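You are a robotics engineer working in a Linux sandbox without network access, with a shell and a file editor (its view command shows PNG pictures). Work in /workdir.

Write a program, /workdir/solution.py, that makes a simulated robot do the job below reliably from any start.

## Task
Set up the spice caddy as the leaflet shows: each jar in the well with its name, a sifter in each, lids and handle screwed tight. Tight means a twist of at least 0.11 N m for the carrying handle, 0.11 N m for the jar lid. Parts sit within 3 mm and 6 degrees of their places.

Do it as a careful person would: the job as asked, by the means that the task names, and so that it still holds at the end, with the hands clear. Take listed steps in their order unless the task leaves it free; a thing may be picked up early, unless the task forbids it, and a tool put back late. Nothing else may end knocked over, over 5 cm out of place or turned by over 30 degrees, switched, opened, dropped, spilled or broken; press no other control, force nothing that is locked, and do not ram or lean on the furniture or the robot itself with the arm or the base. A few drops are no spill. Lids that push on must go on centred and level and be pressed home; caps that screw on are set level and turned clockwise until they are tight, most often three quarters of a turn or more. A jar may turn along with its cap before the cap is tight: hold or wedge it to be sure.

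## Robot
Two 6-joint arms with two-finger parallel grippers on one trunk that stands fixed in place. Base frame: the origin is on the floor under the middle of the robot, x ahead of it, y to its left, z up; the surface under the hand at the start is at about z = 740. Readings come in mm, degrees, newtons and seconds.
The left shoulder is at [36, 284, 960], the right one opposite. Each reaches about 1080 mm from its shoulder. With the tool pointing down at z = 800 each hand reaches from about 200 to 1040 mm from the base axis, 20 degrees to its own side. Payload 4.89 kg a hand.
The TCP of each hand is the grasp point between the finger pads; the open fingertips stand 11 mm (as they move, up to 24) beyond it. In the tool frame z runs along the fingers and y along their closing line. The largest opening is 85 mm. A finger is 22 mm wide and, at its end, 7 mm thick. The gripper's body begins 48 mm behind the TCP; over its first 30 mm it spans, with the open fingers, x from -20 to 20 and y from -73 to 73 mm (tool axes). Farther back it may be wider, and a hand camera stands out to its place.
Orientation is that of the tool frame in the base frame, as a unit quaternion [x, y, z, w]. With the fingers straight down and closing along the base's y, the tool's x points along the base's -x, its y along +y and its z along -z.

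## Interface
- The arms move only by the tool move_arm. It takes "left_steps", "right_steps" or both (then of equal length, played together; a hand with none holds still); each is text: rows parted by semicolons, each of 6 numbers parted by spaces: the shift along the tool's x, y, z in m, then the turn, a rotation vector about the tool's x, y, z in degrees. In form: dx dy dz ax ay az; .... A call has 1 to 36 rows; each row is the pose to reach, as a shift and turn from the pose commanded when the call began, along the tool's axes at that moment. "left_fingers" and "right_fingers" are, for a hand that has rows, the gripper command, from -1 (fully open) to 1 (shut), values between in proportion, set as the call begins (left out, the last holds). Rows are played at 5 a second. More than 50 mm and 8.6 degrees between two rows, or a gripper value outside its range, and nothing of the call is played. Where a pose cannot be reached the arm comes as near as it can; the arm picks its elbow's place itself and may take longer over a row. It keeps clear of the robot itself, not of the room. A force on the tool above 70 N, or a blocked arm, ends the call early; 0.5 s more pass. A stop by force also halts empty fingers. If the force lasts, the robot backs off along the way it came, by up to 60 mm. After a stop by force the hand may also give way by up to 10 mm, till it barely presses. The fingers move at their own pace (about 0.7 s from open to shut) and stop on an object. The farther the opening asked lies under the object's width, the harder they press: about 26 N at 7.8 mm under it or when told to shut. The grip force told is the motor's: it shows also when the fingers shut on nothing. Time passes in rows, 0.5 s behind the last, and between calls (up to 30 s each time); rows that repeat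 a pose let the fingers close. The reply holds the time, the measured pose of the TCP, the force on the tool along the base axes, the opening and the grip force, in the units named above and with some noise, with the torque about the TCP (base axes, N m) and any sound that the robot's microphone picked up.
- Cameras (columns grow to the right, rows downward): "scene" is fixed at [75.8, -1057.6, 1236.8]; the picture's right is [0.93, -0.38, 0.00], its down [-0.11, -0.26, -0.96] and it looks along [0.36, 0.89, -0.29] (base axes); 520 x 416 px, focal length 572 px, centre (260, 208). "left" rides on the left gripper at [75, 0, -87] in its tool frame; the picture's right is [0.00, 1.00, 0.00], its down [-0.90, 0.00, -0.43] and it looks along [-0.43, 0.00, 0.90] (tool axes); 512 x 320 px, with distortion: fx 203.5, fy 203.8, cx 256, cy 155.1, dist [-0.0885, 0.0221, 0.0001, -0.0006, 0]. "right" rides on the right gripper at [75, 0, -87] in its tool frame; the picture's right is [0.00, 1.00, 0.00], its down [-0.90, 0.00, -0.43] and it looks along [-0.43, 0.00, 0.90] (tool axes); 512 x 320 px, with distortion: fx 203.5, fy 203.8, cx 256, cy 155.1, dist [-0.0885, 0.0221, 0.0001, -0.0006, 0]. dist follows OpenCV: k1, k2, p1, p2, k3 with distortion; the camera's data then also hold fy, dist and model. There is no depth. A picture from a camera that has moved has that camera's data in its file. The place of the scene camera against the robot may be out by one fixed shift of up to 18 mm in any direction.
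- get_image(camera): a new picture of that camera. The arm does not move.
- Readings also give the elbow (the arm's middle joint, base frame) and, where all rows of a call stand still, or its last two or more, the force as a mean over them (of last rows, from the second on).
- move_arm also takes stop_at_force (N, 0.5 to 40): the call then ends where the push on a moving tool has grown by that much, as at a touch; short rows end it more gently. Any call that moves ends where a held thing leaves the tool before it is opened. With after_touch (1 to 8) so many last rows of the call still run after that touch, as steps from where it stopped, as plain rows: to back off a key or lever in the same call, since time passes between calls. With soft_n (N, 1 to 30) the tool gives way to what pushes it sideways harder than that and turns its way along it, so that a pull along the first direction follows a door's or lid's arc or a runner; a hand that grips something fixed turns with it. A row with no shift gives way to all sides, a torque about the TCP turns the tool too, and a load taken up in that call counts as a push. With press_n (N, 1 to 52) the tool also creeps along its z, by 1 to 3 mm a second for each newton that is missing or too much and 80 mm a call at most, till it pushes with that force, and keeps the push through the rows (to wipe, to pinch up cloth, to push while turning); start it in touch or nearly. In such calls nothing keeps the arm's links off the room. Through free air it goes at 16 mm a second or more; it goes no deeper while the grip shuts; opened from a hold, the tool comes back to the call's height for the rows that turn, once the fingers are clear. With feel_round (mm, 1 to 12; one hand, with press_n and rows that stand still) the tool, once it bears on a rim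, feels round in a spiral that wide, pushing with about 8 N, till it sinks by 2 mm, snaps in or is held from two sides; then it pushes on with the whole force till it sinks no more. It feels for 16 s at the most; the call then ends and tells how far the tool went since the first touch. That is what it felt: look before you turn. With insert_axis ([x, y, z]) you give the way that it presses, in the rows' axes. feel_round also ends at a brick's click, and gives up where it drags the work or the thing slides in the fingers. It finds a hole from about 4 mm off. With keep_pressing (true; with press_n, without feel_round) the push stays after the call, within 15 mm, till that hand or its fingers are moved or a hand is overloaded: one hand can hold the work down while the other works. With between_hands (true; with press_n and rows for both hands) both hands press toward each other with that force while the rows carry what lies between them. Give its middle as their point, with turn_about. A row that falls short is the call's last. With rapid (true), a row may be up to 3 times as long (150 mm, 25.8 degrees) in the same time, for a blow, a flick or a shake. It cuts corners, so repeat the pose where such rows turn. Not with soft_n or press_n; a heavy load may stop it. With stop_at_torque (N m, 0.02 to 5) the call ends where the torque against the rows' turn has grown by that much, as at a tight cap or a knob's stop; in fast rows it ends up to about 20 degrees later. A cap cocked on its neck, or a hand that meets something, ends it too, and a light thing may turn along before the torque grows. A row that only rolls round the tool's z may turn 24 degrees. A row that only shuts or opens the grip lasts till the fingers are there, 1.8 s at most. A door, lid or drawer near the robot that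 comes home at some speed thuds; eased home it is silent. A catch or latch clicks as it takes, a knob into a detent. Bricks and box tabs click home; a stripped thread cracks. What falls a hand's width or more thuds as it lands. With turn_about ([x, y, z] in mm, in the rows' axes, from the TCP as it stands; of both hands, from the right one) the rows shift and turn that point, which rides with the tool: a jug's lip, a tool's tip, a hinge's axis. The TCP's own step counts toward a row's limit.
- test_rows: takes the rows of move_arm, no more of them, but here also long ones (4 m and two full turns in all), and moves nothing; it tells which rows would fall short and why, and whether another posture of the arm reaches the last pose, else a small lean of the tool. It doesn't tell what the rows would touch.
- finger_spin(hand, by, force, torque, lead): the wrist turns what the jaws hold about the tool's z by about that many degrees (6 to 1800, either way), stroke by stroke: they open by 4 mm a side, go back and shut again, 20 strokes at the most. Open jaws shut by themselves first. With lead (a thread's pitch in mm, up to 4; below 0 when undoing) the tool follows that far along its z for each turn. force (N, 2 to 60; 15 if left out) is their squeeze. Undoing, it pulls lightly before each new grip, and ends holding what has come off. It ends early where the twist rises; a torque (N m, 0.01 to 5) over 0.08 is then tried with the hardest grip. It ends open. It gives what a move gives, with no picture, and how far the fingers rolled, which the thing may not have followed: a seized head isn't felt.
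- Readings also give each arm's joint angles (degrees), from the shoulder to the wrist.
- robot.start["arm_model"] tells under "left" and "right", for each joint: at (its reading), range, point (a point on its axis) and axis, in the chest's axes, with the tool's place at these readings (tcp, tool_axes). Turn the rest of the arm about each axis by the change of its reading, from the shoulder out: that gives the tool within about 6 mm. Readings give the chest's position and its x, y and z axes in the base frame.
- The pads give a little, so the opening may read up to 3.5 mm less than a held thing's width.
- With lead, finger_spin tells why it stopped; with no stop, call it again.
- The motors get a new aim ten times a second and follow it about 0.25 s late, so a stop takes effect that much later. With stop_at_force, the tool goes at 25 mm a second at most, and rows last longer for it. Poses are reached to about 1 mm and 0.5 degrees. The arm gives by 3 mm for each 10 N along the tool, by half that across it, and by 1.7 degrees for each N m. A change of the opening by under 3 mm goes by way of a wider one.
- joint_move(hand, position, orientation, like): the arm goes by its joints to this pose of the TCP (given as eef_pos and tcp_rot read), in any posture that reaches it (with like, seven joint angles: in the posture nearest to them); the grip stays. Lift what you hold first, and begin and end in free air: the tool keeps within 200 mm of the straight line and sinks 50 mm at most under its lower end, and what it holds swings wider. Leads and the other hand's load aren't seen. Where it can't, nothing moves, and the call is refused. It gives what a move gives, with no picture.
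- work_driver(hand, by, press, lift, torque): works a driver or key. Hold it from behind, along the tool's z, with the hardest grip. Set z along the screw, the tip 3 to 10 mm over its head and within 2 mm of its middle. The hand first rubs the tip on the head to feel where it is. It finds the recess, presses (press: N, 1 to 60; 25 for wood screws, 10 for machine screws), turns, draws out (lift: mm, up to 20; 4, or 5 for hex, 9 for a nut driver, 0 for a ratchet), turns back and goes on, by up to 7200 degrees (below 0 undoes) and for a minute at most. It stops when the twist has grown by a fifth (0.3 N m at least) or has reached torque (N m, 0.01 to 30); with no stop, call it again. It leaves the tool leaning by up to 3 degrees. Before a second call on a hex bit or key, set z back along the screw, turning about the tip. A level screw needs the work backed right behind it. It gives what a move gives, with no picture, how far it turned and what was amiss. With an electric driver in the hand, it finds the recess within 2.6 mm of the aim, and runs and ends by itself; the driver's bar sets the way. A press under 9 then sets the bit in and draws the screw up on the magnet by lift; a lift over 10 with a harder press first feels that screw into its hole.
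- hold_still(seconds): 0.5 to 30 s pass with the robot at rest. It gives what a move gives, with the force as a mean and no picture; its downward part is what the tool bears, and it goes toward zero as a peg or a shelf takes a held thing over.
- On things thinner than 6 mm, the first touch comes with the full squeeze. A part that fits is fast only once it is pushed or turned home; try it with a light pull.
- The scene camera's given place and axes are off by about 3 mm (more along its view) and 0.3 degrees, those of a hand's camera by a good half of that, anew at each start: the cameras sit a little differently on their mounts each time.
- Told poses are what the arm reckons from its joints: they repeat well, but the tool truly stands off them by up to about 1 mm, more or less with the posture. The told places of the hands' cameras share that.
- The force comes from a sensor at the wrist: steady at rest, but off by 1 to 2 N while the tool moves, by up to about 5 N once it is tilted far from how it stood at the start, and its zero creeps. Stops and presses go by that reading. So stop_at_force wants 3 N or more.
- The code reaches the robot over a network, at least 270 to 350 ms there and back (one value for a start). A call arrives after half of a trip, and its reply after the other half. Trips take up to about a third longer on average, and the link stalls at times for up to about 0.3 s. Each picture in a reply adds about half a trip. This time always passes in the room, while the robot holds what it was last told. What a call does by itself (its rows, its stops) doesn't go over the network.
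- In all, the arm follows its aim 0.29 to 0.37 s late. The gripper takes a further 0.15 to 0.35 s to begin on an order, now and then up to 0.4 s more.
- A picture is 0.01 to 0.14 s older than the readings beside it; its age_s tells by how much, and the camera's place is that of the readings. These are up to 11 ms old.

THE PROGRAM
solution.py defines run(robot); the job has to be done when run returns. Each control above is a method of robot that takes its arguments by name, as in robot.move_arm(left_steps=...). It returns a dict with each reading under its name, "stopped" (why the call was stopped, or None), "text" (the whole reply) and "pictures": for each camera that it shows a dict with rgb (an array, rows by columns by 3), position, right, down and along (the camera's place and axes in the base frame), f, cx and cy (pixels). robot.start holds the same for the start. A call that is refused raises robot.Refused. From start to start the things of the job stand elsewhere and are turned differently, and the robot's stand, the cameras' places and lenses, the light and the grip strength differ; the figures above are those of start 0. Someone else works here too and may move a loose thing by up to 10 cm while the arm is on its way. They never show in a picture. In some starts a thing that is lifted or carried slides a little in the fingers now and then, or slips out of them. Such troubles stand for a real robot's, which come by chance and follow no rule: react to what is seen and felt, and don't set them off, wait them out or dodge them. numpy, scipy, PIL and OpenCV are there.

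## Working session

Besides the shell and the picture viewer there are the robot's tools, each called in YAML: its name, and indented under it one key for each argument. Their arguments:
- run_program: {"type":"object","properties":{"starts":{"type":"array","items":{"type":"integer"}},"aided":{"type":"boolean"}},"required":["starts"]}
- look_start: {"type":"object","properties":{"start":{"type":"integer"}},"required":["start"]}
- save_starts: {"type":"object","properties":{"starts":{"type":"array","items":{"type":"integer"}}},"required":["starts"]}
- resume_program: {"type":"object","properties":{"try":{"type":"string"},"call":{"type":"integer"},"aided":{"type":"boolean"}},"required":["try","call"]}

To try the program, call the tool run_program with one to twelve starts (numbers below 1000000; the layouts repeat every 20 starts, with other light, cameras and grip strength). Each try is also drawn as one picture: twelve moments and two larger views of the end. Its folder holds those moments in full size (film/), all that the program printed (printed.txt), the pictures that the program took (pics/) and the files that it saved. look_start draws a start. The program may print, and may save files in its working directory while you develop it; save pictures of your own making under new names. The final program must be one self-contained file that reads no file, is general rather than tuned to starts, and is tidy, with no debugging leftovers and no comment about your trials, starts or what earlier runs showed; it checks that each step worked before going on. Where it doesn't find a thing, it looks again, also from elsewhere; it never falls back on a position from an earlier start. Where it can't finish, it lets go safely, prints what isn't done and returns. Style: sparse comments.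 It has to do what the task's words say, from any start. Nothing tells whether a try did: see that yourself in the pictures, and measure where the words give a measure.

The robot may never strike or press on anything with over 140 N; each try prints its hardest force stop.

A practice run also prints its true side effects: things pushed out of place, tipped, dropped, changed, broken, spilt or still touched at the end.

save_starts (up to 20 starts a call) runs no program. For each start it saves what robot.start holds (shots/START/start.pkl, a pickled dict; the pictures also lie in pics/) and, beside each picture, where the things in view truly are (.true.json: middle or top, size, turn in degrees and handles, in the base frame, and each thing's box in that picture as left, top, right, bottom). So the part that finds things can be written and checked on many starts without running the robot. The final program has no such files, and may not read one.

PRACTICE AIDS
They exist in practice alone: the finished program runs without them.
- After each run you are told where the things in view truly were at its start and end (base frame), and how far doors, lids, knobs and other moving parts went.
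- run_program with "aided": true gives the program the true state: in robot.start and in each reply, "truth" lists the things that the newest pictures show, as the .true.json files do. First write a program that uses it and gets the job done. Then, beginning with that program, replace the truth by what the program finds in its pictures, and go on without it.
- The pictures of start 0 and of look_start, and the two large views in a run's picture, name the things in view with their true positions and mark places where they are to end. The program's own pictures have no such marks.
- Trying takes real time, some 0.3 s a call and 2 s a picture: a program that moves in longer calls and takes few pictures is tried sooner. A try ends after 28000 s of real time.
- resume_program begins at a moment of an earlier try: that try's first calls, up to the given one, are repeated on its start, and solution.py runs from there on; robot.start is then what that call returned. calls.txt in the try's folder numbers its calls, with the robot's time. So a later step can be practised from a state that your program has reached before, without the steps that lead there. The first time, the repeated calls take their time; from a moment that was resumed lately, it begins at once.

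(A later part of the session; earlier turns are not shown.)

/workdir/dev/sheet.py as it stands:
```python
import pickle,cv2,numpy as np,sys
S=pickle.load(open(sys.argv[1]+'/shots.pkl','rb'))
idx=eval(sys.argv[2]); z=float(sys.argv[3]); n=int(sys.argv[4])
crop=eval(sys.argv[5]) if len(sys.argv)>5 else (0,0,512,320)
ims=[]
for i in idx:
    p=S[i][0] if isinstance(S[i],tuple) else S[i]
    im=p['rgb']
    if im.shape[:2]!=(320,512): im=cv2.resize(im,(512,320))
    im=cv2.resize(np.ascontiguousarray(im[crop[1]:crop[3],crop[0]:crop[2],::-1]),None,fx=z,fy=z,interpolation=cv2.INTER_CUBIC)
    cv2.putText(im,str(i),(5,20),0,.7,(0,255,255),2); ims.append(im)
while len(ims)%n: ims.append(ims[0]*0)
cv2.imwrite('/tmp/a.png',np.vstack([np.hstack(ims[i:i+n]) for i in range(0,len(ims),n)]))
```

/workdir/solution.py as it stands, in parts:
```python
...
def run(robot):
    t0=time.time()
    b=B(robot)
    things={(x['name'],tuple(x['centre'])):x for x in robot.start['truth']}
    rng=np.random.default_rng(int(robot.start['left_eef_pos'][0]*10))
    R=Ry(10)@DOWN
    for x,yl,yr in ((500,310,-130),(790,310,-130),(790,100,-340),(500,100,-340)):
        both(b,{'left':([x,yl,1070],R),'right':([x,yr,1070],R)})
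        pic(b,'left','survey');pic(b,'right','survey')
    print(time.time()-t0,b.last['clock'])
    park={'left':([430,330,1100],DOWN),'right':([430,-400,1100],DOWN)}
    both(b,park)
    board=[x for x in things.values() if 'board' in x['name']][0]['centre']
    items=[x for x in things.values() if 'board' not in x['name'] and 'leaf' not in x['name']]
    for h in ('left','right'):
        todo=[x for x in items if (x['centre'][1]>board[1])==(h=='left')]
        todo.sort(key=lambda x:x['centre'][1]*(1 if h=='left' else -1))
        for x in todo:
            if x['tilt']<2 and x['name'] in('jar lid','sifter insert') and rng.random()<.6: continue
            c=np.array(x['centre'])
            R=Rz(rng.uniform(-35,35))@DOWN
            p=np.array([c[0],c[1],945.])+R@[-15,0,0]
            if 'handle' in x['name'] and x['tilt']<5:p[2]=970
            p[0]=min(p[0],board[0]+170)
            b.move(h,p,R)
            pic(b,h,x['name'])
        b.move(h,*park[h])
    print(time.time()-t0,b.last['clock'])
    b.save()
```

run_program:
  starts: [25,27,29,30]
  aided: true

```text
start 25: the program ran to its end; ended at 52 s after 37 calls; force stops 0; side effects: none; picture: runs/012_start25/film.png
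truly, at the start (base frame, mm): spice caddy middle [575.0, 75.0, 775.0], turned -90.0 degrees; paprika jar middle [740.0, -98.0, 802.0], turned -110.0 degrees; sifter insert middle [485.0, 110.0, 753.0], turned -59.0 degrees; chives jar middle [394.0, -229.0, 762.0], turned -103.0 degrees; sifter insert middle [485.0, 231.0, 753.0], turned -95.0 degrees; garlic jar middle [729.0, 290.0, 802.0], turned 134.0 degrees; sifter insert middle [567.0, 290.0, 759.0], turned 81.0 degrees; pepper jar middle [556.0, -173.0, 802.0], turned 176.0 degrees; sifter insert middle [647.0, 473.0, 747.0], turned 146.0 degrees; carrying handle middle [740.0, -362.0, 753.0], turned 177.0 degrees; jar lid middle [578.0, -305.0, 758.0], turned 178.0 degrees; jar lid middle [801.0, -215.0, 752.0], turned 143.0 degrees; jar lid middle [684.0, 71.0, 764.0], turned 70.0 degrees; jar lid middle [481.0, -31.0, 759.0], turned 23.0 degrees; spice caddy leaflet middle [906.0, 141.0, 873.0], turned -93.0 degrees; short walnut board middle [635.0, 75.0, 752.0], turned -90.0 degrees
truly, at the end (base frame, mm): spice caddy middle [575.0, 75.0, 775.0], turned -90.0 degrees; paprika jar middle [740.0, -98.0, 802.0], turned -110.0 degrees; sifter insert middle [485.0, 110.0, 753.0], turned -59.0 degrees; chives jar middle [394.0, -229.0, 762.0], turned -103.0 degrees; sifter insert middle [485.0, 231.0, 753.0], turned -95.0 degrees; garlic jar middle [729.0, 290.0, 802.0], turned 134.0 degrees; sifter insert middle [567.0, 290.0, 759.0], turned 81.0 degrees; pepper jar middle [556.0, -173.0, 802.0], turned 176.0 degrees; sifter insert middle [647.0, 473.0, 747.0], turned 146.0 degrees; carrying handle middle [740.0, -362.0, 753.0], turned 177.0 degrees; jar lid middle [578.0, -305.0, 758.0], turned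 178.0 degrees; jar lid middle [801.0, -215.0, 752.0], turned 143.0 degrees; jar lid middle [684.0, 71.0, 764.0], turned 70.0 degrees; jar lid middle [481.0, -31.0, 759.0], turned 23.0 degrees; red napkin middle [479.0, -669.0, 759.0], its own corners [[529.0, -734.0, 741.0], [543.0, -616.0, 742.0], [456.0, -545.0, 741.0], [420.0, -793.0, 741.0]], 32% lying open
17.66954016685486 12.1
65.8641152381897 52.1

start 27: the program ran to its end; ended at 58 s after 39 calls; force stops 0; side effects: none; picture: runs/012_start27/film.png
truly, at the start (base frame, mm): spice caddy middle [540.0, 51.0, 772.0], turned -146.0 degrees; paprika jar middle [922.0, -220.0, 762.0], turned -163.0 degrees; sifter insert middle [520.0, 232.0, 747.0], turned -145.0 degrees; chives jar middle [805.0, 98.0, 802.0], turned 117.0 degrees; sifter insert middle [677.0, 282.0, 759.0], turned 79.0 degrees; garlic jar middle [636.0, 500.0, 762.0], turned -90.0 degrees; sifter insert middle [533.0, 417.0, 753.0], turned -119.0 degrees; pepper jar middle [620.0, 273.0, 802.0], turned -178.0 degrees; sifter insert middle [536.0, 307.0, 754.0], turned 96.0 degrees; carrying handle middle [551.0, -110.0, 827.0], turned 111.0 degrees; jar lid middle [709.0, -301.0, 759.0], turned 80.0 degrees; jar lid middle [601.0, -175.0, 764.0], turned 158.0 degrees; jar lid middle [766.0, -226.0, 764.0], turned 144.0 degrees; jar lid middle [639.0, -251.0, 764.0], turned -174.0 degrees; short walnut board middle [685.0, 75.0, 752.0], turned -90.0 degrees; spice caddy leaflet middle [961.0, 27.0, 873.0], turned -90.0 degrees
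truly, at the end (base frame, mm): spice caddy middle [540.0, 51.0, 772.0], turned -146.0 degrees; paprika jar middle [922.0, -220.0, 762.0], turned -163.0 degrees; sifter insert middle [520.0, 232.0, 747.0], turned -145.0 degrees; chives jar middle [805.0, 98.0, 802.0], turned 117.0 degrees; sifter insert middle [677.0, 282.0, 759.0], turned 79.0 degrees; garlic jar middle [636.0, 500.0, 762.0], turned -90.0 degrees; sifter insert middle [533.0, 417.0, 753.0], turned -119.0 degrees; pepper jar middle [620.0, 273.0, 802.0], turned -178.0 degrees; carrying handle middle [551.0, -110.0, 827.0], turned 111.0 degrees; jar lid middle [709.0, -301.0, 759.0], turned 80.0 degrees; jar lid middle [601.0, -175.0, 764.0], turned 158.0 degrees; jar lid middle [766.0, -226.0, 764.0], turned 144.0 degrees; jar lid middle [639.0, -251.0, 764.0], turned -174.0 degrees; red napkin middle [529.0, -669.0, 759.0], its own corners [[579.0, -734.0, 741.0], [593.0, -616.0, 742.0], [506.0, -545.0, 741.0], [470.0, -793.0, 741.0]], 32% lying open
20.998623847961426 14.8
72.0026707649231 57.6

start 29: the program ran to its end; ended at 52 s after 39 calls; force stops 0; side effects: none; picture: runs/012_start29/film.png
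truly, at the start (base frame, mm): spice caddy middle [599.0, -29.0, 775.0], turned 93.0 degrees; paprika jar middle [710.0, 124.0, 802.0], turned 58.0 degrees; sifter insert middle [754.0, 200.0, 759.0], turned -67.0 degrees; chives jar middle [738.0, -170.0, 802.0], turned -115.0 degrees; sifter insert middle [485.0, 321.0, 753.0], turned 119.0 degrees; garlic jar middle [624.0, 411.0, 762.0], turned -118.0 degrees; sifter insert middle [600.0, 193.0, 759.0], turned -132.0 degrees; pepper jar middle [717.0, -11.0, 802.0], turned -54.0 degrees; sifter insert middle [484.0, 121.0, 754.0], turned -118.0 degrees; carrying handle middle [580.0, -268.0, 827.0], turned 58.0 degrees; jar lid middle [487.0, -222.0, 761.0], turned -90.0 degrees; jar lid middle [482.0, -341.0, 760.0], turned -33.0 degrees; jar lid middle [464.0, -31.0, 752.0], turned -30.0 degrees; jar lid middle [741.0, -342.0, 764.0], turned -20.0 degrees; short walnut board middle [635.0, -25.0, 752.0], turned -90.0 degrees
truly, at the end (base frame, mm): spice caddy middle [599.0, -29.0, 775.0], turned 93.0 degrees; paprika jar middle [710.0, 124.0, 802.0], turned 58.0 degrees; sifter insert middle [754.0, 200.0, 759.0], turned -67.0 degrees; chives jar middle [738.0, -170.0, 802.0], turned -115.0 degrees; sifter insert middle [485.0, 321.0, 753.0], turned 119.0 degrees; garlic jar middle [624.0, 411.0, 762.0], turned -118.0 degrees; sifter insert middle [600.0, 193.0, 759.0], turned -132.0 degrees; pepper jar middle [717.0, -11.0, 802.0], turned -54.0 degrees; sifter insert middle [484.0, 121.0, 754.0], turned -118.0 degrees; carrying handle middle [580.0, -268.0, 827.0], turned 58.0 degrees; jar lid middle [487.0, -222.0, 761.0], turned -90.0 degrees; jar lid middle [482.0, -341.0, 760.0], turned -33.0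 degrees; jar lid middle [464.0, -31.0, 752.0], turned -30.0 degrees; jar lid middle [741.0, -342.0, 764.0], turned -20.0 degrees
18.117764234542847 11.9
67.60181713104248 52.1

start 30: the program crashed; ended at 18 s after 13 calls; force stops 0; side effects: none; picture: runs/012_start30/film.png
truly, at the start (base frame, mm): spice caddy middle [625.0, -25.0, 775.0], turned -90.0 degrees; paprika jar middle [470.0, 117.0, 762.0], turned -9.0 degrees; sifter insert middle [765.0, 89.0, 759.0], turned 26.0 degrees; chives jar middle [466.0, 48.0, 762.0], turned -49.0 degrees; sifter insert middle [765.0, 232.0, 759.0], turned -148.0 degrees; garlic jar middle [794.0, -146.0, 802.0], turned 2.0 degrees; sifter insert middle [513.0, 152.0, 747.0], turned -142.0 degrees; pepper jar middle [645.0, 257.0, 802.0], turned -34.0 degrees; sifter insert middle [535.0, 218.0, 753.0], turned -118.0 degrees; carrying handle middle [464.0, -136.0, 753.0], turned 84.0 degrees; jar lid middle [553.0, -248.0, 764.0], turned 46.0 degrees; jar lid middle [521.0, -342.0, 752.0], turned -16.0 degrees; jar lid middle [652.0, -398.0, 760.0], turned -152.0 degrees; jar lid middle [841.0, -353.0, 759.0], turned -126.0 degrees
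truly, at the end (base frame, mm): spice caddy middle [625.0, -25.0, 775.0], turned -90.0 degrees; paprika jar middle [470.0, 117.0, 762.0], turned -9.0 degrees; sifter insert middle [765.0, 89.0, 759.0], turned 26.0 degrees; chives jar middle [466.0, 48.0, 762.0], turned -49.0 degrees; sifter insert middle [765.0, 232.0, 759.0], turned -148.0 degrees; garlic jar middle [794.0, -146.0, 802.0], turned 2.0 degrees; sifter insert middle [513.0, 152.0, 747.0], turned -142.0 degrees; pepper jar middle [645.0, 257.0, 802.0], turned -34.0 degrees; sifter insert middle [535.0, 218.0, 753.0], turned -118.0 degrees; carrying handle middle [464.0, -136.0, 753.0], turned 84.0 degrees; jar lid middle [553.0, -248.0, 764.0], turned 46.0 degrees; jar lid middle [521.0, -342.0, 752.0], turned -16.0 degrees; jar lid middle [652.0, -398.0, 760.0], turned -152.0 degrees; jar lid middle [841.0, -353.0, 759.0], turned -126.0 degrees
19.710224628448486 13.5
Traceback (most recent call last):
  File "solution.py", line 77, in run
    board=[x for x in things.values() if 'board' in x['name']][0]['centre']
          ~~~~~~~~~~~~~~~~~~~~~~~~~~~~~~~~~~~~~~~~~~~~~~~~~~~~^^^
IndexError: list index out of range
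```

```bash
cd /workdir; ls -l --time-style=full-iso runs/*/shots.pkl | tail -4; df -h . | tail -1
```

```text
-rw-r--r-- 1 agent agent  494202 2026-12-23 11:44:15.360534843 +0000 runs/009_start0/shots.pkl
-rw-r--r-- 1 agent agent 9394587 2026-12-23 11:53:06.512510989 +0000 runs/012_start25/shots.pkl
-rw-r--r-- 1 agent agent 9889646 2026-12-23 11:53:13.900510657 +0000 runs/012_start27/shots.pkl
-rw-r--r-- 1 agent agent 9888284 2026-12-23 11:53:09.348510862 +0000 runs/012_start29/shots.pkl
/dev/vda        252G  1.6G   80G   2% /
```

```bash
cd /workdir; python3 - <<'E'
s=open('solution.py').read()
s=s.replace("""    board=[x for x in things.values() if 'board' in x['name']][0]['centre']
""","""    board=([x for p in b.shots for x in p['truth'] if 'board' in x['name']]+[{'centre':[635,0]}])[0]['centre']
""").replace("if 'board' not in x['name'] and","if 'board' not in x['name'] and x['centre'][1]>-500 and 'tilt' in x and").replace("tuple(x['centre'])):x for x in robot.start['truth']}","tuple(x['centre'])):x for x in robot.start['truth'] if 'centre' in x}")
open('solution.py','w').write(s)
E
cp solution.py dev/collect.py
```

```text
(no output)
```

run_program:
  starts: [21,22,23,24,26,28,30,31,32,33,36,39]
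  aided: true

```text
start 21: the program ran to its end; ended at 50 s after 35 calls; force stops 0; side effects: none; picture: runs/013_start21/film.png
truly, at the start (base frame, mm): spice caddy middle [625.0, 75.0, 775.0], turned -90.0 degrees; paprika jar middle [657.0, 367.0, 802.0], turned -167.0 degrees; sifter insert middle [703.0, 427.0, 759.0], turned -101.0 degrees; chives jar middle [635.0, -131.0, 802.0], turned -127.0 degrees; sifter insert middle [770.0, 382.0, 759.0], turned -50.0 degrees; garlic jar middle [598.0, 287.0, 802.0], turned 18.0 degrees; sifter insert middle [614.0, 475.0, 747.0], turned 50.0 degrees; pepper jar middle [475.0, 44.0, 762.0], turned 168.0 degrees; sifter insert middle [790.0, 142.0, 759.0], turned 33.0 degrees; carrying handle middle [880.0, -191.0, 815.0], turned -66.0 degrees; jar lid middle [587.0, -308.0, 752.0], turned 135.0 degrees; jar lid middle [559.0, -197.0, 764.0], turned 178.0 degrees; jar lid middle [697.0, -298.0, 760.0], turned -147.0 degrees; jar lid middle [809.0, -94.0, 764.0], turned -97.0 degrees; short walnut board middle [685.0, 75.0, 752.0], turned -90.0 degrees
truly, at the end (base frame, mm): spice caddy middle [625.0, 75.0, 775.0], turned -90.0 degrees; paprika jar middle [657.0, 367.0, 802.0], turned -167.0 degrees; sifter insert middle [703.0, 427.0, 759.0], turned -101.0 degrees; chives jar middle [635.0, -131.0, 802.0], turned -127.0 degrees; sifter insert middle [770.0, 382.0, 759.0], turned -50.0 degrees; garlic jar middle [598.0, 287.0, 802.0], turned 18.0 degrees; sifter insert middle [614.0, 475.0, 747.0], turned 50.0 degrees; pepper jar middle [475.0, 44.0, 762.0], turned 168.0 degrees; sifter insert middle [790.0, 142.0, 759.0], turned 33.0 degrees; carrying handle middle [880.0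, -191.0, 815.0], turned -66.0 degrees; jar lid middle [587.0, -308.0, 752.0], turned 135.0 degrees; jar lid middle [559.0, -197.0, 764.0], turned 178.0 degrees; jar lid middle [697.0, -298.0, 760.0], turned -147.0 degrees; jar lid middle [809.0, -94.0, 764.0], turned -97.0 degrees; red napkin middle [529.0, -669.0, 759.0], its own corners [[579.0, -734.0, 741.0], [593.0, -616.0, 742.0], [506.0, -545.0, 741.0], [470.0, -793.0, 741.0]], 32% lying open
19.54908561706543 12.0
66.58316111564636 49.5

start 22: the program ran to its end; ended at 49 s after 33 calls; force stops 0; side effects: none; picture: runs/013_start22/film.png
truly, at the start (base frame, mm): spice caddy middle [516.0, 30.0, 771.0], turned 19.0 degrees; paprika jar middle [780.0, 245.0, 802.0], turned 50.0 degrees; sifter insert middle [530.0, 340.0, 750.0], turned 159.0 degrees; chives jar middle [792.0, -184.0, 802.0], turned 164.0 degrees; sifter insert middle [608.0, 290.0, 759.0], turned 91.0 degrees; garlic jar middle [805.0, 171.0, 802.0], turned 1.0 degrees; sifter insert middle [756.0, 383.0, 759.0], turned -165.0 degrees; pepper jar middle [745.0, 70.0, 802.0], turned -90.0 degrees; sifter insert middle [626.0, 406.0, 747.0], turned -161.0 degrees; carrying handle middle [764.0, -5.0, 827.0], turned 109.0 degrees; jar lid middle [510.0, -259.0, 752.0], turned -130.0 degrees; jar lid middle [846.0, -255.0, 758.0], turned 23.0 degrees; jar lid middle [673.0, -366.0, 752.0], turned -2.0 degrees; jar lid middle [618.0, -299.0, 764.0], turned 26.0 degrees
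truly, at the end (base frame, mm): spice caddy middle [516.0, 30.0, 771.0], turned 19.0 degrees; paprika jar middle [780.0, 245.0, 802.0], turned 50.0 degrees; sifter insert middle [530.0, 340.0, 750.0], turned 159.0 degrees; chives jar middle [792.0, -184.0, 802.0], turned 164.0 degrees; sifter insert middle [608.0, 290.0, 759.0], turned 91.0 degrees; garlic jar middle [805.0, 171.0, 802.0], turned 1.0 degrees; sifter insert middle [756.0, 383.0, 759.0], turned -165.0 degrees; pepper jar middle [745.0, 70.0, 802.0], turned -90.0 degrees; sifter insert middle [626.0, 406.0, 747.0], turned -161.0 degrees; carrying handle middle [764.0, -5.0, 827.0], turned 109.0 degrees; jar lid middle [510.0, -259.0, 752.0], turned -130.0 degrees; jar lid middle [846.0, -255.0, 758.0], turned 23.0 degrees; jar lid middle [673.0, -366.0, 752.0], turned -2.0 degrees; jar lid middle [618.0, -299.0, 764.0], turned 26.0 degrees
23.36460590362549 14.2
61.58232307434082 48.6

start 23: the program ran to its end; ended at 52 s after 35 calls; force stops 0; side effects: none; picture: runs/013_start23/film.png
truly, at the start (base frame, mm): spice caddy middle [544.0, -36.0, 772.0], turned 175.0 degrees; paprika jar middle [771.0, 183.0, 802.0], turned -9.0 degrees; sifter insert middle [750.0, 285.0, 759.0], turned 26.0 degrees; chives jar middle [806.0, -146.0, 802.0], turned -105.0 degrees; sifter insert middle [581.0, 297.0, 759.0], turned -179.0 degrees; garlic jar middle [579.0, 117.0, 802.0], turned 75.0 degrees; sifter insert middle [511.0, 122.0, 747.0], turned 160.0 degrees; pepper jar middle [625.0, -144.0, 802.0], turned -127.0 degrees; sifter insert middle [616.0, 357.0, 747.0], turned -114.0 degrees; carrying handle middle [515.0, -164.0, 815.0], turned -64.0 degrees; jar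 lid middle [668.0, -410.0, 752.0], turned 27.0 degrees; jar lid middle [705.0, -177.0, 764.0], turned -166.0 degrees; jar lid middle [513.0, -255.0, 752.0], turned -35.0 degrees; jar lid middle [525.0, -335.0, 758.0], turned -105.0 degrees; short walnut board middle [685.0, -25.0, 752.0], turned -90.0 degrees
truly, at the end (base frame, mm): spice caddy middle [544.0, -36.0, 772.0], turned 175.0 degrees; paprika jar middle [771.0, 183.0, 802.0], turned -9.0 degrees; sifter insert middle [750.0, 285.0, 759.0], turned 26.0 degrees; chives jar middle [806.0, -146.0, 802.0], turned -105.0 degrees; sifter insert middle [581.0, 297.0, 759.0], turned -179.0 degrees; garlic jar middle [579.0, 117.0, 802.0], turned 75.0 degrees; sifter insert middle [511.0, 122.0, 747.0], turned 160.0 degrees; pepper jar middle [625.0, -144.0, 802.0], turned -127.0 degrees; sifter insert middle [616.0, 357.0, 747.0], turned -114.0 degrees; carrying handle middle [515.0, -164.0, 815.0], turned -64.0 degrees; jar lid middle [668.0, -410.0, 752.0], turned 27.0 degrees; jar lid middle [705.0, -177.0, 764.0], turned -166.0 degrees; jar lid middle [513.0, -255.0, 752.0], turned -35.0 degrees; jar lid middle [525.0, -335.0, 758.0], turned -105.0 degrees
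21.102583169937134 14.8
67.5823495388031 51.8

start 24: the program ran to its end; ended at 62 s after 39 calls; force stops 0; side effects: none; picture: runs/013_start24/film.png
truly, at the start (base frame, mm): spice caddy middle [597.0, -18.0, 773.0], turned -123.0 degrees; paprika jar middle [821.0, -45.0, 802.0], turned 95.0 degrees; sifter insert middle [738.0, 203.0, 759.0], turned -171.0 degrees; chives jar middle [849.0, -389.0, 802.0], turned 45.0 degrees; sifter insert middle [803.0, 210.0, 759.0], turned 115.0 degrees; garlic jar middle [780.0, 99.0, 802.0], turned -91.0 degrees; sifter insert middle [583.0, 210.0, 759.0], turned -31.0 degrees; pepper jar middle [692.0, 296.0, 802.0], turned -143.0 degrees; sifter insert middle [605.0, 299.0, 759.0], turned -33.0 degrees; carrying handle middle [761.0, -351.0, 827.0], turned -118.0 degrees; jar lid middle [678.0, -419.0, 752.0], turned -110.0 degrees; jar lid middle [610.0, -320.0, 764.0], turned 103.0 degrees; jar lid middle [546.0, -231.0, 752.0], turned 19.0 degrees; jar lid middle [748.0, -275.0, 764.0], turned 32.0 degrees; short walnut board middle [718.0, -35.0, 752.0], turned -91.0 degrees
truly, at the end (base frame, mm): spice caddy middle [597.0, -18.0, 773.0], turned -123.0 degrees; paprika jar middle [821.0, -45.0, 802.0], turned 95.0 degrees; sifter insert middle [738.0, 203.0, 759.0], turned -171.0 degrees; chives jar middle [849.0, -389.0, 802.0], turned 45.0 degrees; sifter insert middle [803.0, 210.0, 759.0], turned 115.0 degrees; garlic jar middle [780.0, 99.0, 802.0], turned -91.0 degrees; sifter insert middle [583.0, 210.0, 759.0], turned -31.0 degrees; pepper jar middle [692.0, 296.0, 802.0], turned -143.0 degrees; sifter insert middle [605.0, 299.0, 759.0], turned -33.0 degrees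; carrying handle middle [761.0, -351.0, 827.0], turned -118.0 degrees; jar lid middle [678.0, -419.0, 752.0], turned -110.0 degrees; jar lid middle [610.0, -320.0, 764.0], turned 103.0 degrees; jar lid middle [546.0, -231.0, 752.0], turned 19.0 degrees; jar lid middle [748.0, -275.0, 764.0], turned 32.0 degrees
19.378223657608032 15.5
66.40796637535095 62.3

start 26: the program ran to its end; ended at 53 s after 35 calls; force stops 0; side effects: none; picture: runs/013_start26/film.png
truly, at the start (base frame, mm): spice caddy middle [523.0, 73.0, 771.0], turned -18.0 degrees; paprika jar middle [600.0, -280.0, 802.0], turned 104.0 degrees; sifter insert middle [566.0, 344.0, 753.0], turned -152.0 degrees; chives jar middle [814.0, -332.0, 802.0], turned 136.0 degrees; sifter insert middle [808.0, 203.0, 759.0], turned -113.0 degrees; garlic jar middle [589.0, -109.0, 802.0], turned -59.0 degrees; sifter insert middle [675.0, -102.0, 759.0], turned 163.0 degrees; pepper jar middle [772.0, 281.0, 802.0], turned -37.0 degrees; sifter insert middle [691.0, 319.0, 759.0], turned 113.0 degrees; carrying handle middle [812.0, 23.0, 827.0], turned 103.0 degrees; jar lid middle [526.0, -365.0, 758.0], turned -90.0 degrees; jar lid middle [685.0, -180.0, 764.0], turned -63.0 degrees; jar lid middle [715.0, -398.0, 760.0], turned -109.0 degrees; jar lid middle [769.0, -233.0, 764.0], turned -87.0 degrees; short walnut board middle [685.0, -25.0, 752.0], turned -90.0 degrees
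truly, at the end (base frame, mm): spice caddy middle [523.0, 73.0, 771.0], turned -18.0 degrees; paprika jar middle [600.0, -280.0, 802.0], turned 104.0 degrees; sifter insert middle [566.0, 344.0, 753.0], turned -152.0 degrees; chives jar middle [814.0, -332.0, 802.0], turned 136.0 degrees; sifter insert middle [808.0, 203.0, 759.0], turned -113.0 degrees; garlic jar middle [589.0, -109.0, 802.0], turned -59.0 degrees; sifter insert middle [675.0, -102.0, 759.0], turned 163.0 degrees; pepper jar middle [772.0, 281.0, 802.0], turned -37.0 degrees; sifter insert middle [691.0, 319.0, 759.0], turned 113.0 degrees; carrying handle middle [812.0, 23.0, 827.0], turned 103.0 degrees; jar lid middle [526.0, -365.0, 758.0], turned -90.0 degrees; jar lid middle [685.0, -180.0, 764.0], turned -63.0 degrees; jar lid middle [715.0, -398.0, 760.0], turned -109.0 degrees; jar lid middle [769.0, -233.0, 764.0], turned -87.0 degrees
22.24696397781372 13.0
66.42418909072876 52.4

start 28: the program ran to its end; ended at 50 s after 33 calls; force stops 0; side effects: none; picture: runs/013_start28/film.png
truly, at the start (base frame, mm): spice caddy middle [675.0, -25.0, 775.0], turned -90.0 degrees; paprika jar middle [723.0, -304.0, 802.0], turned 31.0 degrees; sifter insert middle [568.0, -39.0, 747.0], turned -72.0 degrees; chives jar middle [764.0, -231.0, 802.0], turned 32.0 degrees; sifter insert middle [789.0, 328.0, 759.0], turned -129.0 degrees; garlic jar middle [507.0, 252.0, 762.0], turned -80.0 degrees; sifter insert middle [862.0, -20.0, 759.0], turned 161.0 degrees; pepper jar middle [821.0, 211.0, 802.0], turned -40.0 degrees; sifter insert middle [575.0, 165.0, 747.0], turned 20.0 degrees; carrying handle middle [511.0, -139.0, 753.0], turned 94.0 degrees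; jar lid middle [588.0, -354.0, 762.0], turned 141.0 degrees; jar lid middle [587.0, -212.0, 761.0], turned -4.0 degrees; jar lid middle [870.0, -363.0, 764.0], turned -120.0 degrees; jar lid middle [736.0, -380.0, 764.0], turned -127.0 degrees; short walnut board middle [735.0, -25.0, 752.0], turned -90.0 degrees
truly, at the end (base frame, mm): spice caddy middle [675.0, -25.0, 775.0], turned -90.0 degrees; paprika jar middle [723.0, -304.0, 802.0], turned 31.0 degrees; sifter insert middle [568.0, -39.0, 747.0], turned -72.0 degrees; chives jar middle [764.0, -231.0, 802.0], turned 32.0 degrees; sifter insert middle [789.0, 328.0, 759.0], turned -129.0 degrees; garlic jar middle [507.0, 252.0, 762.0], turned -80.0 degrees; sifter insert middle [862.0, -20.0, 759.0], turned 161.0 degrees; pepper jar middle [821.0, 211.0, 802.0], turned -40.0 degrees; sifter insert middle [575.0, 165.0, 747.0], turned 20.0 degrees; carrying handle middle [511.0, -139.0, 753.0], turned 94.0 degrees; jar lid middle [588.0, -354.0, 762.0], turned 141.0 degrees; jar lid middle [587.0, -212.0, 761.0], turned -4.0 degrees; jar lid middle [870.0, -363.0, 764.0], turned -120.0 degrees; jar lid middle [736.0, -380.0, 764.0], turned -127.0 degrees
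20.37647581100464 15.2
54.573914527893066 49.7

start 30: the program ran to its end; ended at 54 s after 35 calls; force stops 0; side effects: none; picture: runs/013_start30/film.png
truly, at the start (base frame, mm): spice caddy middle [625.0, -25.0, 775.0], turned -90.0 degrees; paprika jar middle [470.0, 117.0, 762.0], turned -9.0 degrees; sifter insert middle [765.0, 89.0, 759.0], turned 26.0 degrees; chives jar middle [466.0, 48.0, 762.0], turned -49.0 degrees; sifter insert middle [765.0, 232.0, 759.0], turned -148.0 degrees; garlic jar middle [794.0, -146.0, 802.0], turned 2.0 degrees; sifter insert middle [513.0, 152.0, 747.0], turned -142.0 degrees; pepper jar middle [645.0, 257.0, 802.0], turned -34.0 degrees; sifter insert middle [535.0, 218.0, 753.0], turned -118.0 degrees; carrying handle middle [464.0, -136.0, 753.0], turned 84.0 degrees; jar lid middle [553.0, -248.0, 764.0], turned 46.0 degrees; jar lid middle [521.0, -342.0, 752.0], turned -16.0 degrees; jar lid middle [652.0, -398.0, 760.0], turned -152.0 degrees; jar lid middle [841.0, -353.0, 759.0], turned -126.0 degrees
truly, at the end (base frame, mm): spice caddy middle [625.0, -25.0, 775.0], turned -90.0 degrees; paprika jar middle [470.0, 117.0, 762.0], turned -9.0 degrees; sifter insert middle [765.0, 89.0, 759.0], turned 26.0 degrees; chives jar middle [466.0, 48.0, 762.0], turned -49.0 degrees; sifter insert middle [765.0, 232.0, 759.0], turned -148.0 degrees; garlic jar middle [794.0, -146.0, 802.0], turned 2.0 degrees; pepper jar middle [645.0, 257.0, 802.0], turned -34.0 degrees; sifter insert middle [535.0, 218.0, 753.0], turned -118.0 degrees; carrying handle middle [464.0, -136.0, 753.0], turned 84.0 degrees; jar lid middle [553.0, -248.0, 764.0], turned 46.0 degrees; jar lid middle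 [521.0, -342.0, 752.0], turned -16.0 degrees; jar lid middle [652.0, -398.0, 760.0], turned -152.0 degrees; jar lid middle [841.0, -353.0, 759.0], turned -126.0 degrees
20.408262968063354 15.6
59.6779727935791 53.4

start 31: the program ran to its end; ended at 52 s after 35 calls; force stops 0; side effects: none; picture: runs/013_start31/film.png
truly, at the start (base frame, mm): spice caddy middle [625.0, 75.0, 775.0], turned -90.0 degrees; paprika jar middle [476.0, -187.0, 762.0], turned -91.0 degrees; sifter insert middle [761.0, 117.0, 759.0], turned 150.0 degrees; chives jar middle [766.0, -23.0, 802.0], turned -80.0 degrees; sifter insert middle [784.0, 344.0, 759.0], turned 77.0 degrees; garlic jar middle [768.0, 214.0, 802.0], turned 38.0 degrees; sifter insert middle [687.0, 406.0, 759.0], turned 162.0 degrees; pepper jar middle [512.0, 243.0, 790.0], turned -119.0 degrees; sifter insert middle [551.0, 325.0, 759.0], turned 119.0 degrees; carrying handle middle [910.0, -238.0, 753.0], turned 85.0 degrees; jar lid middle [525.0, 52.0, 758.0], turned 133.0 degrees; jar lid middle [605.0, -296.0, 760.0], turned 26.0 degrees; jar lid middle [764.0, -125.0, 764.0], turned -127.0 degrees; jar lid middle [713.0, -213.0, 764.0], turned -108.0 degrees
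truly, at the end (base frame, mm): spice caddy middle [625.0, 75.0, 775.0], turned -90.0 degrees; paprika jar middle [476.0, -187.0, 762.0], turned -91.0 degrees; sifter insert middle [761.0, 117.0, 759.0], turned 150.0 degrees; chives jar middle [766.0, -23.0, 802.0], turned -80.0 degrees; sifter insert middle [784.0, 344.0, 759.0], turned 77.0 degrees; garlic jar middle [768.0, 214.0, 802.0], turned 38.0 degrees; sifter insert middle [687.0, 406.0, 759.0], turned 162.0 degrees; pepper jar middle [512.0, 243.0, 790.0], turned -119.0 degrees; sifter insert middle [551.0, 325.0, 759.0], turned 119.0 degrees; carrying handle middle [910.0, -238.0, 753.0], turned 85.0 degrees; jar lid middle [525.0, 52.0, 758.0], turned 133.0 degrees; jar lid middle [605.0, -296.0, 760.0], turned 26.0 degrees; jar lid middle [764.0, -125.0, 764.0], turned -127.0 degrees; jar lid middle [713.0, -213.0, 764.0], turned -108.0 degrees; red napkin middle [529.0, -669.0, 759.0], its own corners [[579.0, -734.0, 741.0], [593.0, -616.0, 742.0], [506.0, -545.0, 741.0], [470.0, -793.0, 741.0]], 32% lying open
19.146801471710205 12.7
68.14456725120544 52.0

start 32: the program ran to its end; ended at 55 s after 39 calls; force stops 0; side effects: none; picture: runs/013_start32/film.png
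truly, at the start (base frame, mm): spice caddy middle [521.0, 104.0, 771.0], turned -138.0 degrees; paprika jar middle [548.0, 295.0, 802.0], turned 152.0 degrees; sifter insert middle [679.0, 429.0, 759.0], turned 146.0 degrees; chives jar middle [927.0, -173.0, 762.0], turned 161.0 degrees; sifter insert middle [619.0, 497.0, 753.0], turned 167.0 degrees; garlic jar middle [765.0, 412.0, 802.0], turned -136.0 degrees; sifter insert middle [678.0, 273.0, 759.0], turned 7.0 degrees; pepper jar middle [788.0, 156.0, 802.0], turned 150.0 degrees; sifter insert middle [763.0, 494.0, 754.0], turned -48.0 degrees; carrying handle middle [672.0, -73.0, 827.0], turned 159.0 degrees; jar lid middle [570.0, -73.0, 764.0], turned 115.0 degrees; jar lid middle [666.0, -155.0, 764.0], turned 107.0 degrees; jar lid middle [746.0, -249.0, 759.0], turned -132.0 degrees; jar lid middle [518.0, -187.0, 752.0], turned 165.0 degrees; green napkin middle [774.0, -609.0, 757.0], its own corners [[859.0, -668.0, 743.0], [790.0, -621.0, 740.0], [674.0, -536.0, 741.0], [775.0, -659.0, 780.0]], 19% lying open; red napkin middle [529.0, -619.0, 759.0], its own corners [[579.0, -684.0, 741.0], [593.0, -566.0, 742.0], [506.0, -494.0, 741.0], [471.0, -742.0, 741.0]], 32% lying open
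truly, at the end (base frame, mm): spice caddy middle [521.0, 104.0, 771.0], turned -138.0 degrees; paprika jar middle [548.0, 295.0, 802.0], turned 152.0 degrees; sifter insert middle [679.0, 429.0, 759.0], turned 146.0 degrees; chives jar middle [927.0, -173.0, 762.0], turned 161.0 degrees; sifter insert middle [619.0, 497.0, 753.0], turned 167.0 degrees; garlic jar middle [765.0, 412.0, 802.0], turned -136.0 degrees; sifter insert middle [678.0, 273.0, 759.0], turned 7.0 degrees; pepper jar middle [788.0, 156.0, 802.0], turned 150.0 degrees; sifter insert middle [763.0, 494.0, 754.0], turned -48.0 degrees; carrying handle middle [672.0, -73.0, 827.0], turned 159.0 degrees; jar lid middle [570.0, -73.0, 764.0], turned 115.0 degrees; jar lid middle [666.0, -155.0, 764.0], turned 107.0 degrees; jar lid middle [746.0, -249.0, 759.0], turned -132.0 degrees; jar lid middle [518.0, -187.0, 752.0], turned 165.0 degrees; red napkin middle [529.0, -619.0, 759.0], its own corners [[579.0, -684.0, 741.0], [593.0, -566.0, 742.0], [506.0, -494.0, 741.0], [471.0, -742.0, 741.0]], 32% lying open
18.765629768371582 11.9
72.46239447593689 54.4

start 33: the program ran to its end; ended at 55 s after 39 calls; force stops 0; side effects: none; picture: runs/013_start33/film.png
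truly, at the start (base frame, mm): spice caddy middle [486.0, 94.0, 772.0], turned 48.0 degrees; paprika jar middle [812.0, -172.0, 790.0], turned -46.0 degrees; sifter insert middle [694.0, 79.0, 759.0], turned 168.0 degrees; chives jar middle [684.0, 154.0, 802.0], turned -137.0 degrees; sifter insert middle [648.0, 347.0, 759.0], turned 132.0 degrees; garlic jar middle [670.0, 229.0, 802.0], turned -147.0 degrees; sifter insert middle [483.0, 394.0, 754.0], turned 52.0 degrees; pepper jar middle [748.0, 353.0, 802.0], turned -21.0 degrees; sifter insert middle [566.0, 426.0, 759.0], turned -156.0 degrees; carrying handle middle [599.0, -113.0, 827.0], turned -91.0 degrees; jar lid middle [487.0, -235.0, 759.0], turned 65.0 degrees; jar lid middle [687.0, -272.0, 758.0], turned 154.0 degrees; jar lid middle [746.0, -17.0, 764.0], turned 44.0 degrees; jar lid middle [538.0, -160.0, 764.0], turned -73.0 degrees; short walnut board middle [635.0, 107.0, 752.0], turned -89.0 degrees
truly, at the end (base frame, mm): spice caddy middle [486.0, 94.0, 772.0], turned 48.0 degrees; paprika jar middle [812.0, -172.0, 790.0], turned -46.0 degrees; sifter insert middle [694.0, 79.0, 759.0], turned 168.0 degrees; chives jar middle [684.0, 154.0, 802.0], turned -137.0 degrees; sifter insert middle [648.0, 347.0, 759.0], turned 132.0 degrees; garlic jar middle [670.0, 229.0, 802.0], turned -147.0 degrees; sifter insert middle [483.0, 394.0, 754.0], turned 52.0 degrees; pepper jar middle [748.0, 353.0, 802.0], turned -21.0 degrees; sifter insert middle [566.0, 426.0, 759.0], turned -156.0 degrees; carrying handle middle [599.0, -113.0, 827.0], turned -91.0 degrees; jar lid middle [487.0, -235.0, 759.0], turned 65.0 degrees; jar lid middle [687.0, -272.0, 758.0], turned 154.0 degrees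; jar lid middle [746.0, -17.0, 764.0], turned 44.0 degrees; jar lid middle [538.0, -160.0, 764.0], turned -73.0 degrees; red napkin middle [479.0, -619.0, 759.0], its own corners [[529.0, -684.0, 741.0], [543.0, -566.0, 742.0], [456.0, -495.0, 741.0], [420.0, -743.0, 741.0]], 32% lying open
20.39571785926819 11.3
69.65852546691895 55.1

start 36: the program ran to its end; ended at 58 s after 37 calls; force stops 0; side effects: none; picture: runs/013_start36/film.png
truly, at the start (base frame, mm): spice caddy middle [475.0, 30.0, 771.0], turned 176.0 degrees; paprika jar middle [737.0, 90.0, 802.0], turned 79.0 degrees; sifter insert middle [695.0, 237.0, 759.0], turned 91.0 degrees; chives jar middle [546.0, -412.0, 790.0], turned 89.0 degrees; sifter insert middle [500.0, 214.0, 759.0], turned -115.0 degrees; garlic jar middle [701.0, 153.0, 802.0], turned -96.0 degrees; sifter insert middle [499.0, 344.0, 754.0], turned -132.0 degrees; pepper jar middle [461.0, -109.0, 790.0], turned 41.0 degrees; sifter insert middle [558.0, 125.0, 759.0], turned 34.0 degrees; carrying handle middle [816.0, -283.0, 815.0], turned 60.0 degrees; jar lid middle [571.0, -308.0, 764.0], turned 171.0 degrees; jar lid middle [696.0, -358.0, 764.0], turned 134.0 degrees; jar lid middle [699.0, -15.0, 764.0], turned 52.0 degrees; jar lid middle [608.0, -133.0, 764.0], turned 107.0 degrees; short walnut board middle [635.0, -25.0, 752.0], turned -90.0 degrees; spice caddy leaflet middle [911.0, 32.0, 873.0], turned -88.0 degrees
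truly, at the end (base frame, mm): spice caddy middle [475.0, 30.0, 771.0], turned 176.0 degrees; paprika jar middle [737.0, 90.0, 802.0], turned 79.0 degrees; sifter insert middle [695.0, 237.0, 759.0], turned 91.0 degrees; chives jar middle [546.0, -412.0, 790.0], turned 89.0 degrees; sifter insert middle [500.0, 214.0, 759.0], turned -115.0 degrees; garlic jar middle [701.0, 153.0, 802.0], turned -96.0 degrees; sifter insert middle [499.0, 344.0, 754.0], turned -132.0 degrees; pepper jar middle [461.0, -109.0, 790.0], turned 41.0 degrees; sifter insert middle [558.0, 125.0, 759.0], turned 34.0 degrees; carrying handle middle [816.0, -283.0, 815.0], turned 60.0 degrees; jar lid middle [571.0, -308.0, 764.0], turned 171.0 degrees; jar lid middle [696.0, -358.0, 764.0], turned 134.0 degrees; jar lid middle [699.0, -15.0, 764.0], turned 52.0 degrees; jar lid middle [608.0, -133.0, 764.0], turned 107.0 degrees
22.40138268470764 15.3
69.07066297531128 57.6

start 39: the program ran to its end; ended at 48 s after 33 calls; force stops 0; side effects: none; picture: runs/013_start39/film.png
truly, at the start (base frame, mm): spice caddy middle [545.0, -32.0, 773.0], turned 144.0 degrees; paprika jar middle [745.0, -70.0, 802.0], turned -90.0 degrees; sifter insert middle [571.0, 195.0, 759.0], turned -113.0 degrees; chives jar middle [767.0, -141.0, 802.0], turned -14.0 degrees; sifter insert middle [556.0, 297.0, 759.0], turned 71.0 degrees; garlic jar middle [779.0, 98.0, 802.0], turned 21.0 degrees; sifter insert middle [683.0, 139.0, 759.0], turned -115.0 degrees; pepper jar middle [699.0, 437.0, 762.0], turned -158.0 degrees; sifter insert middle [795.0, 189.0, 759.0], turned -161.0 degrees; carrying handle middle [761.0, -248.0, 827.0], turned -147.0 degrees; jar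 lid middle [556.0, -246.0, 764.0], turned 1.0 degrees; jar lid middle [533.0, -322.0, 760.0], turned 90.0 degrees; jar lid middle [598.0, -416.0, 752.0], turned 1.0 degrees; jar lid middle [806.0, 3.0, 764.0], turned -77.0 degrees; short walnut board middle [685.0, -25.0, 752.0], turned -90.0 degrees
truly, at the end (base frame, mm): spice caddy middle [545.0, -32.0, 773.0], turned 144.0 degrees; paprika jar middle [745.0, -70.0, 802.0], turned -90.0 degrees; sifter insert middle [571.0, 195.0, 759.0], turned -113.0 degrees; chives jar middle [767.0, -141.0, 802.0], turned -14.0 degrees; sifter insert middle [556.0, 297.0, 759.0], turned 71.0 degrees; garlic jar middle [779.0, 98.0, 802.0], turned 21.0 degrees; sifter insert middle [683.0, 139.0, 759.0], turned -115.0 degrees; pepper jar middle [699.0, 437.0, 762.0], turned -158.0 degrees; sifter insert middle [795.0, 189.0, 759.0], turned -161.0 degrees; carrying handle middle [761.0, -248.0, 827.0], turned -147.0 degrees; jar lid middle [556.0, -246.0, 764.0], turned 1.0 degrees; jar lid middle [533.0, -322.0, 760.0], turned 90.0 degrees; jar lid middle [598.0, -416.0, 752.0], turned 1.0 degrees; jar lid middle [806.0, 3.0, 764.0], turned -77.0 degrees
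17.851009130477905 13.1
53.10553216934204 47.9
```

```bash
cd /workdir; python3 dev/sheet.py runs/013_start30 "range(0,20)" 1 4
```

```text
Traceback (most recent call last):
  File "/workdir/dev/sheet.py", line 7, in <module>
    p=S[i][0] if isinstance(S[i],tuple) else S[i]
                            ~^^^
IndexError: list index out of range
```

View /tmp/a.png

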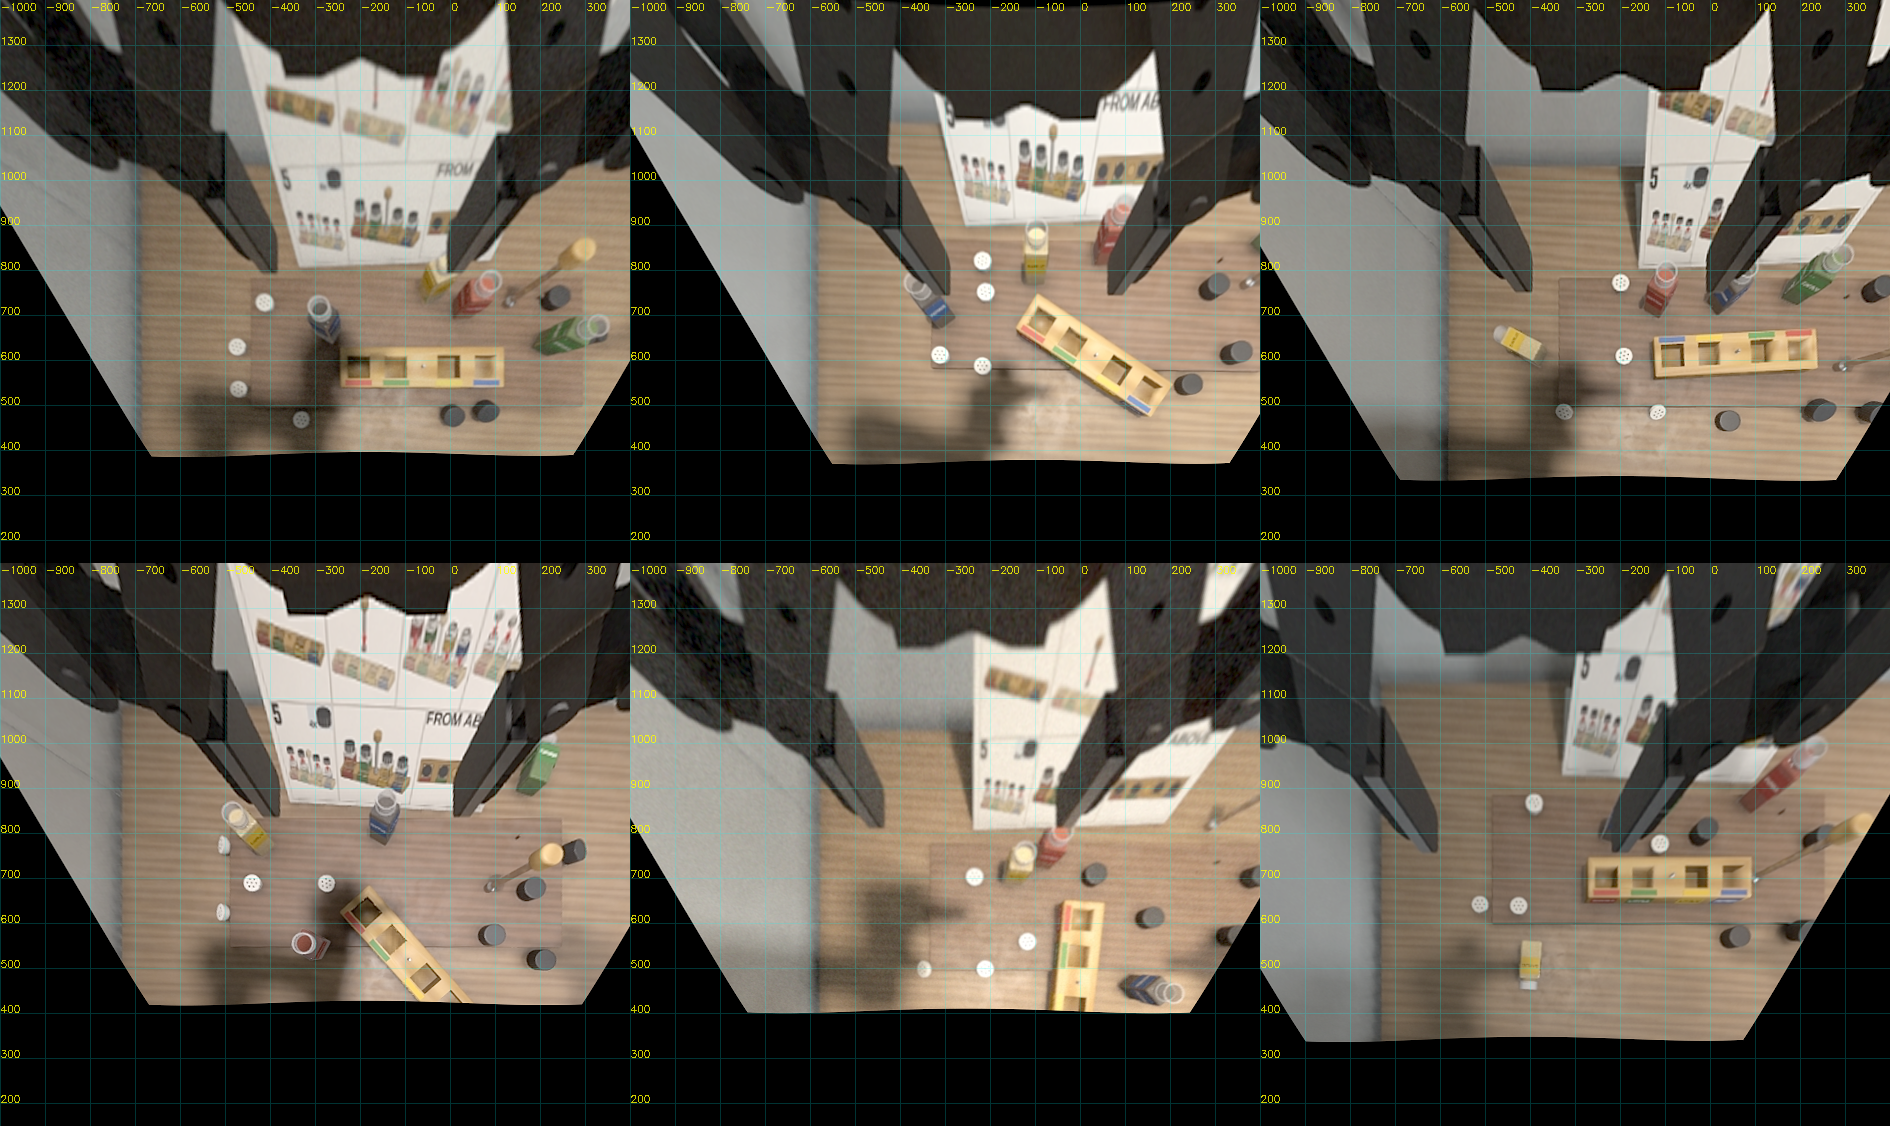

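```bash
cd /workdir
python3 dev/sheet.py runs/013_start30 "range(0,16)" 1 4
```

```text
(no output)
```

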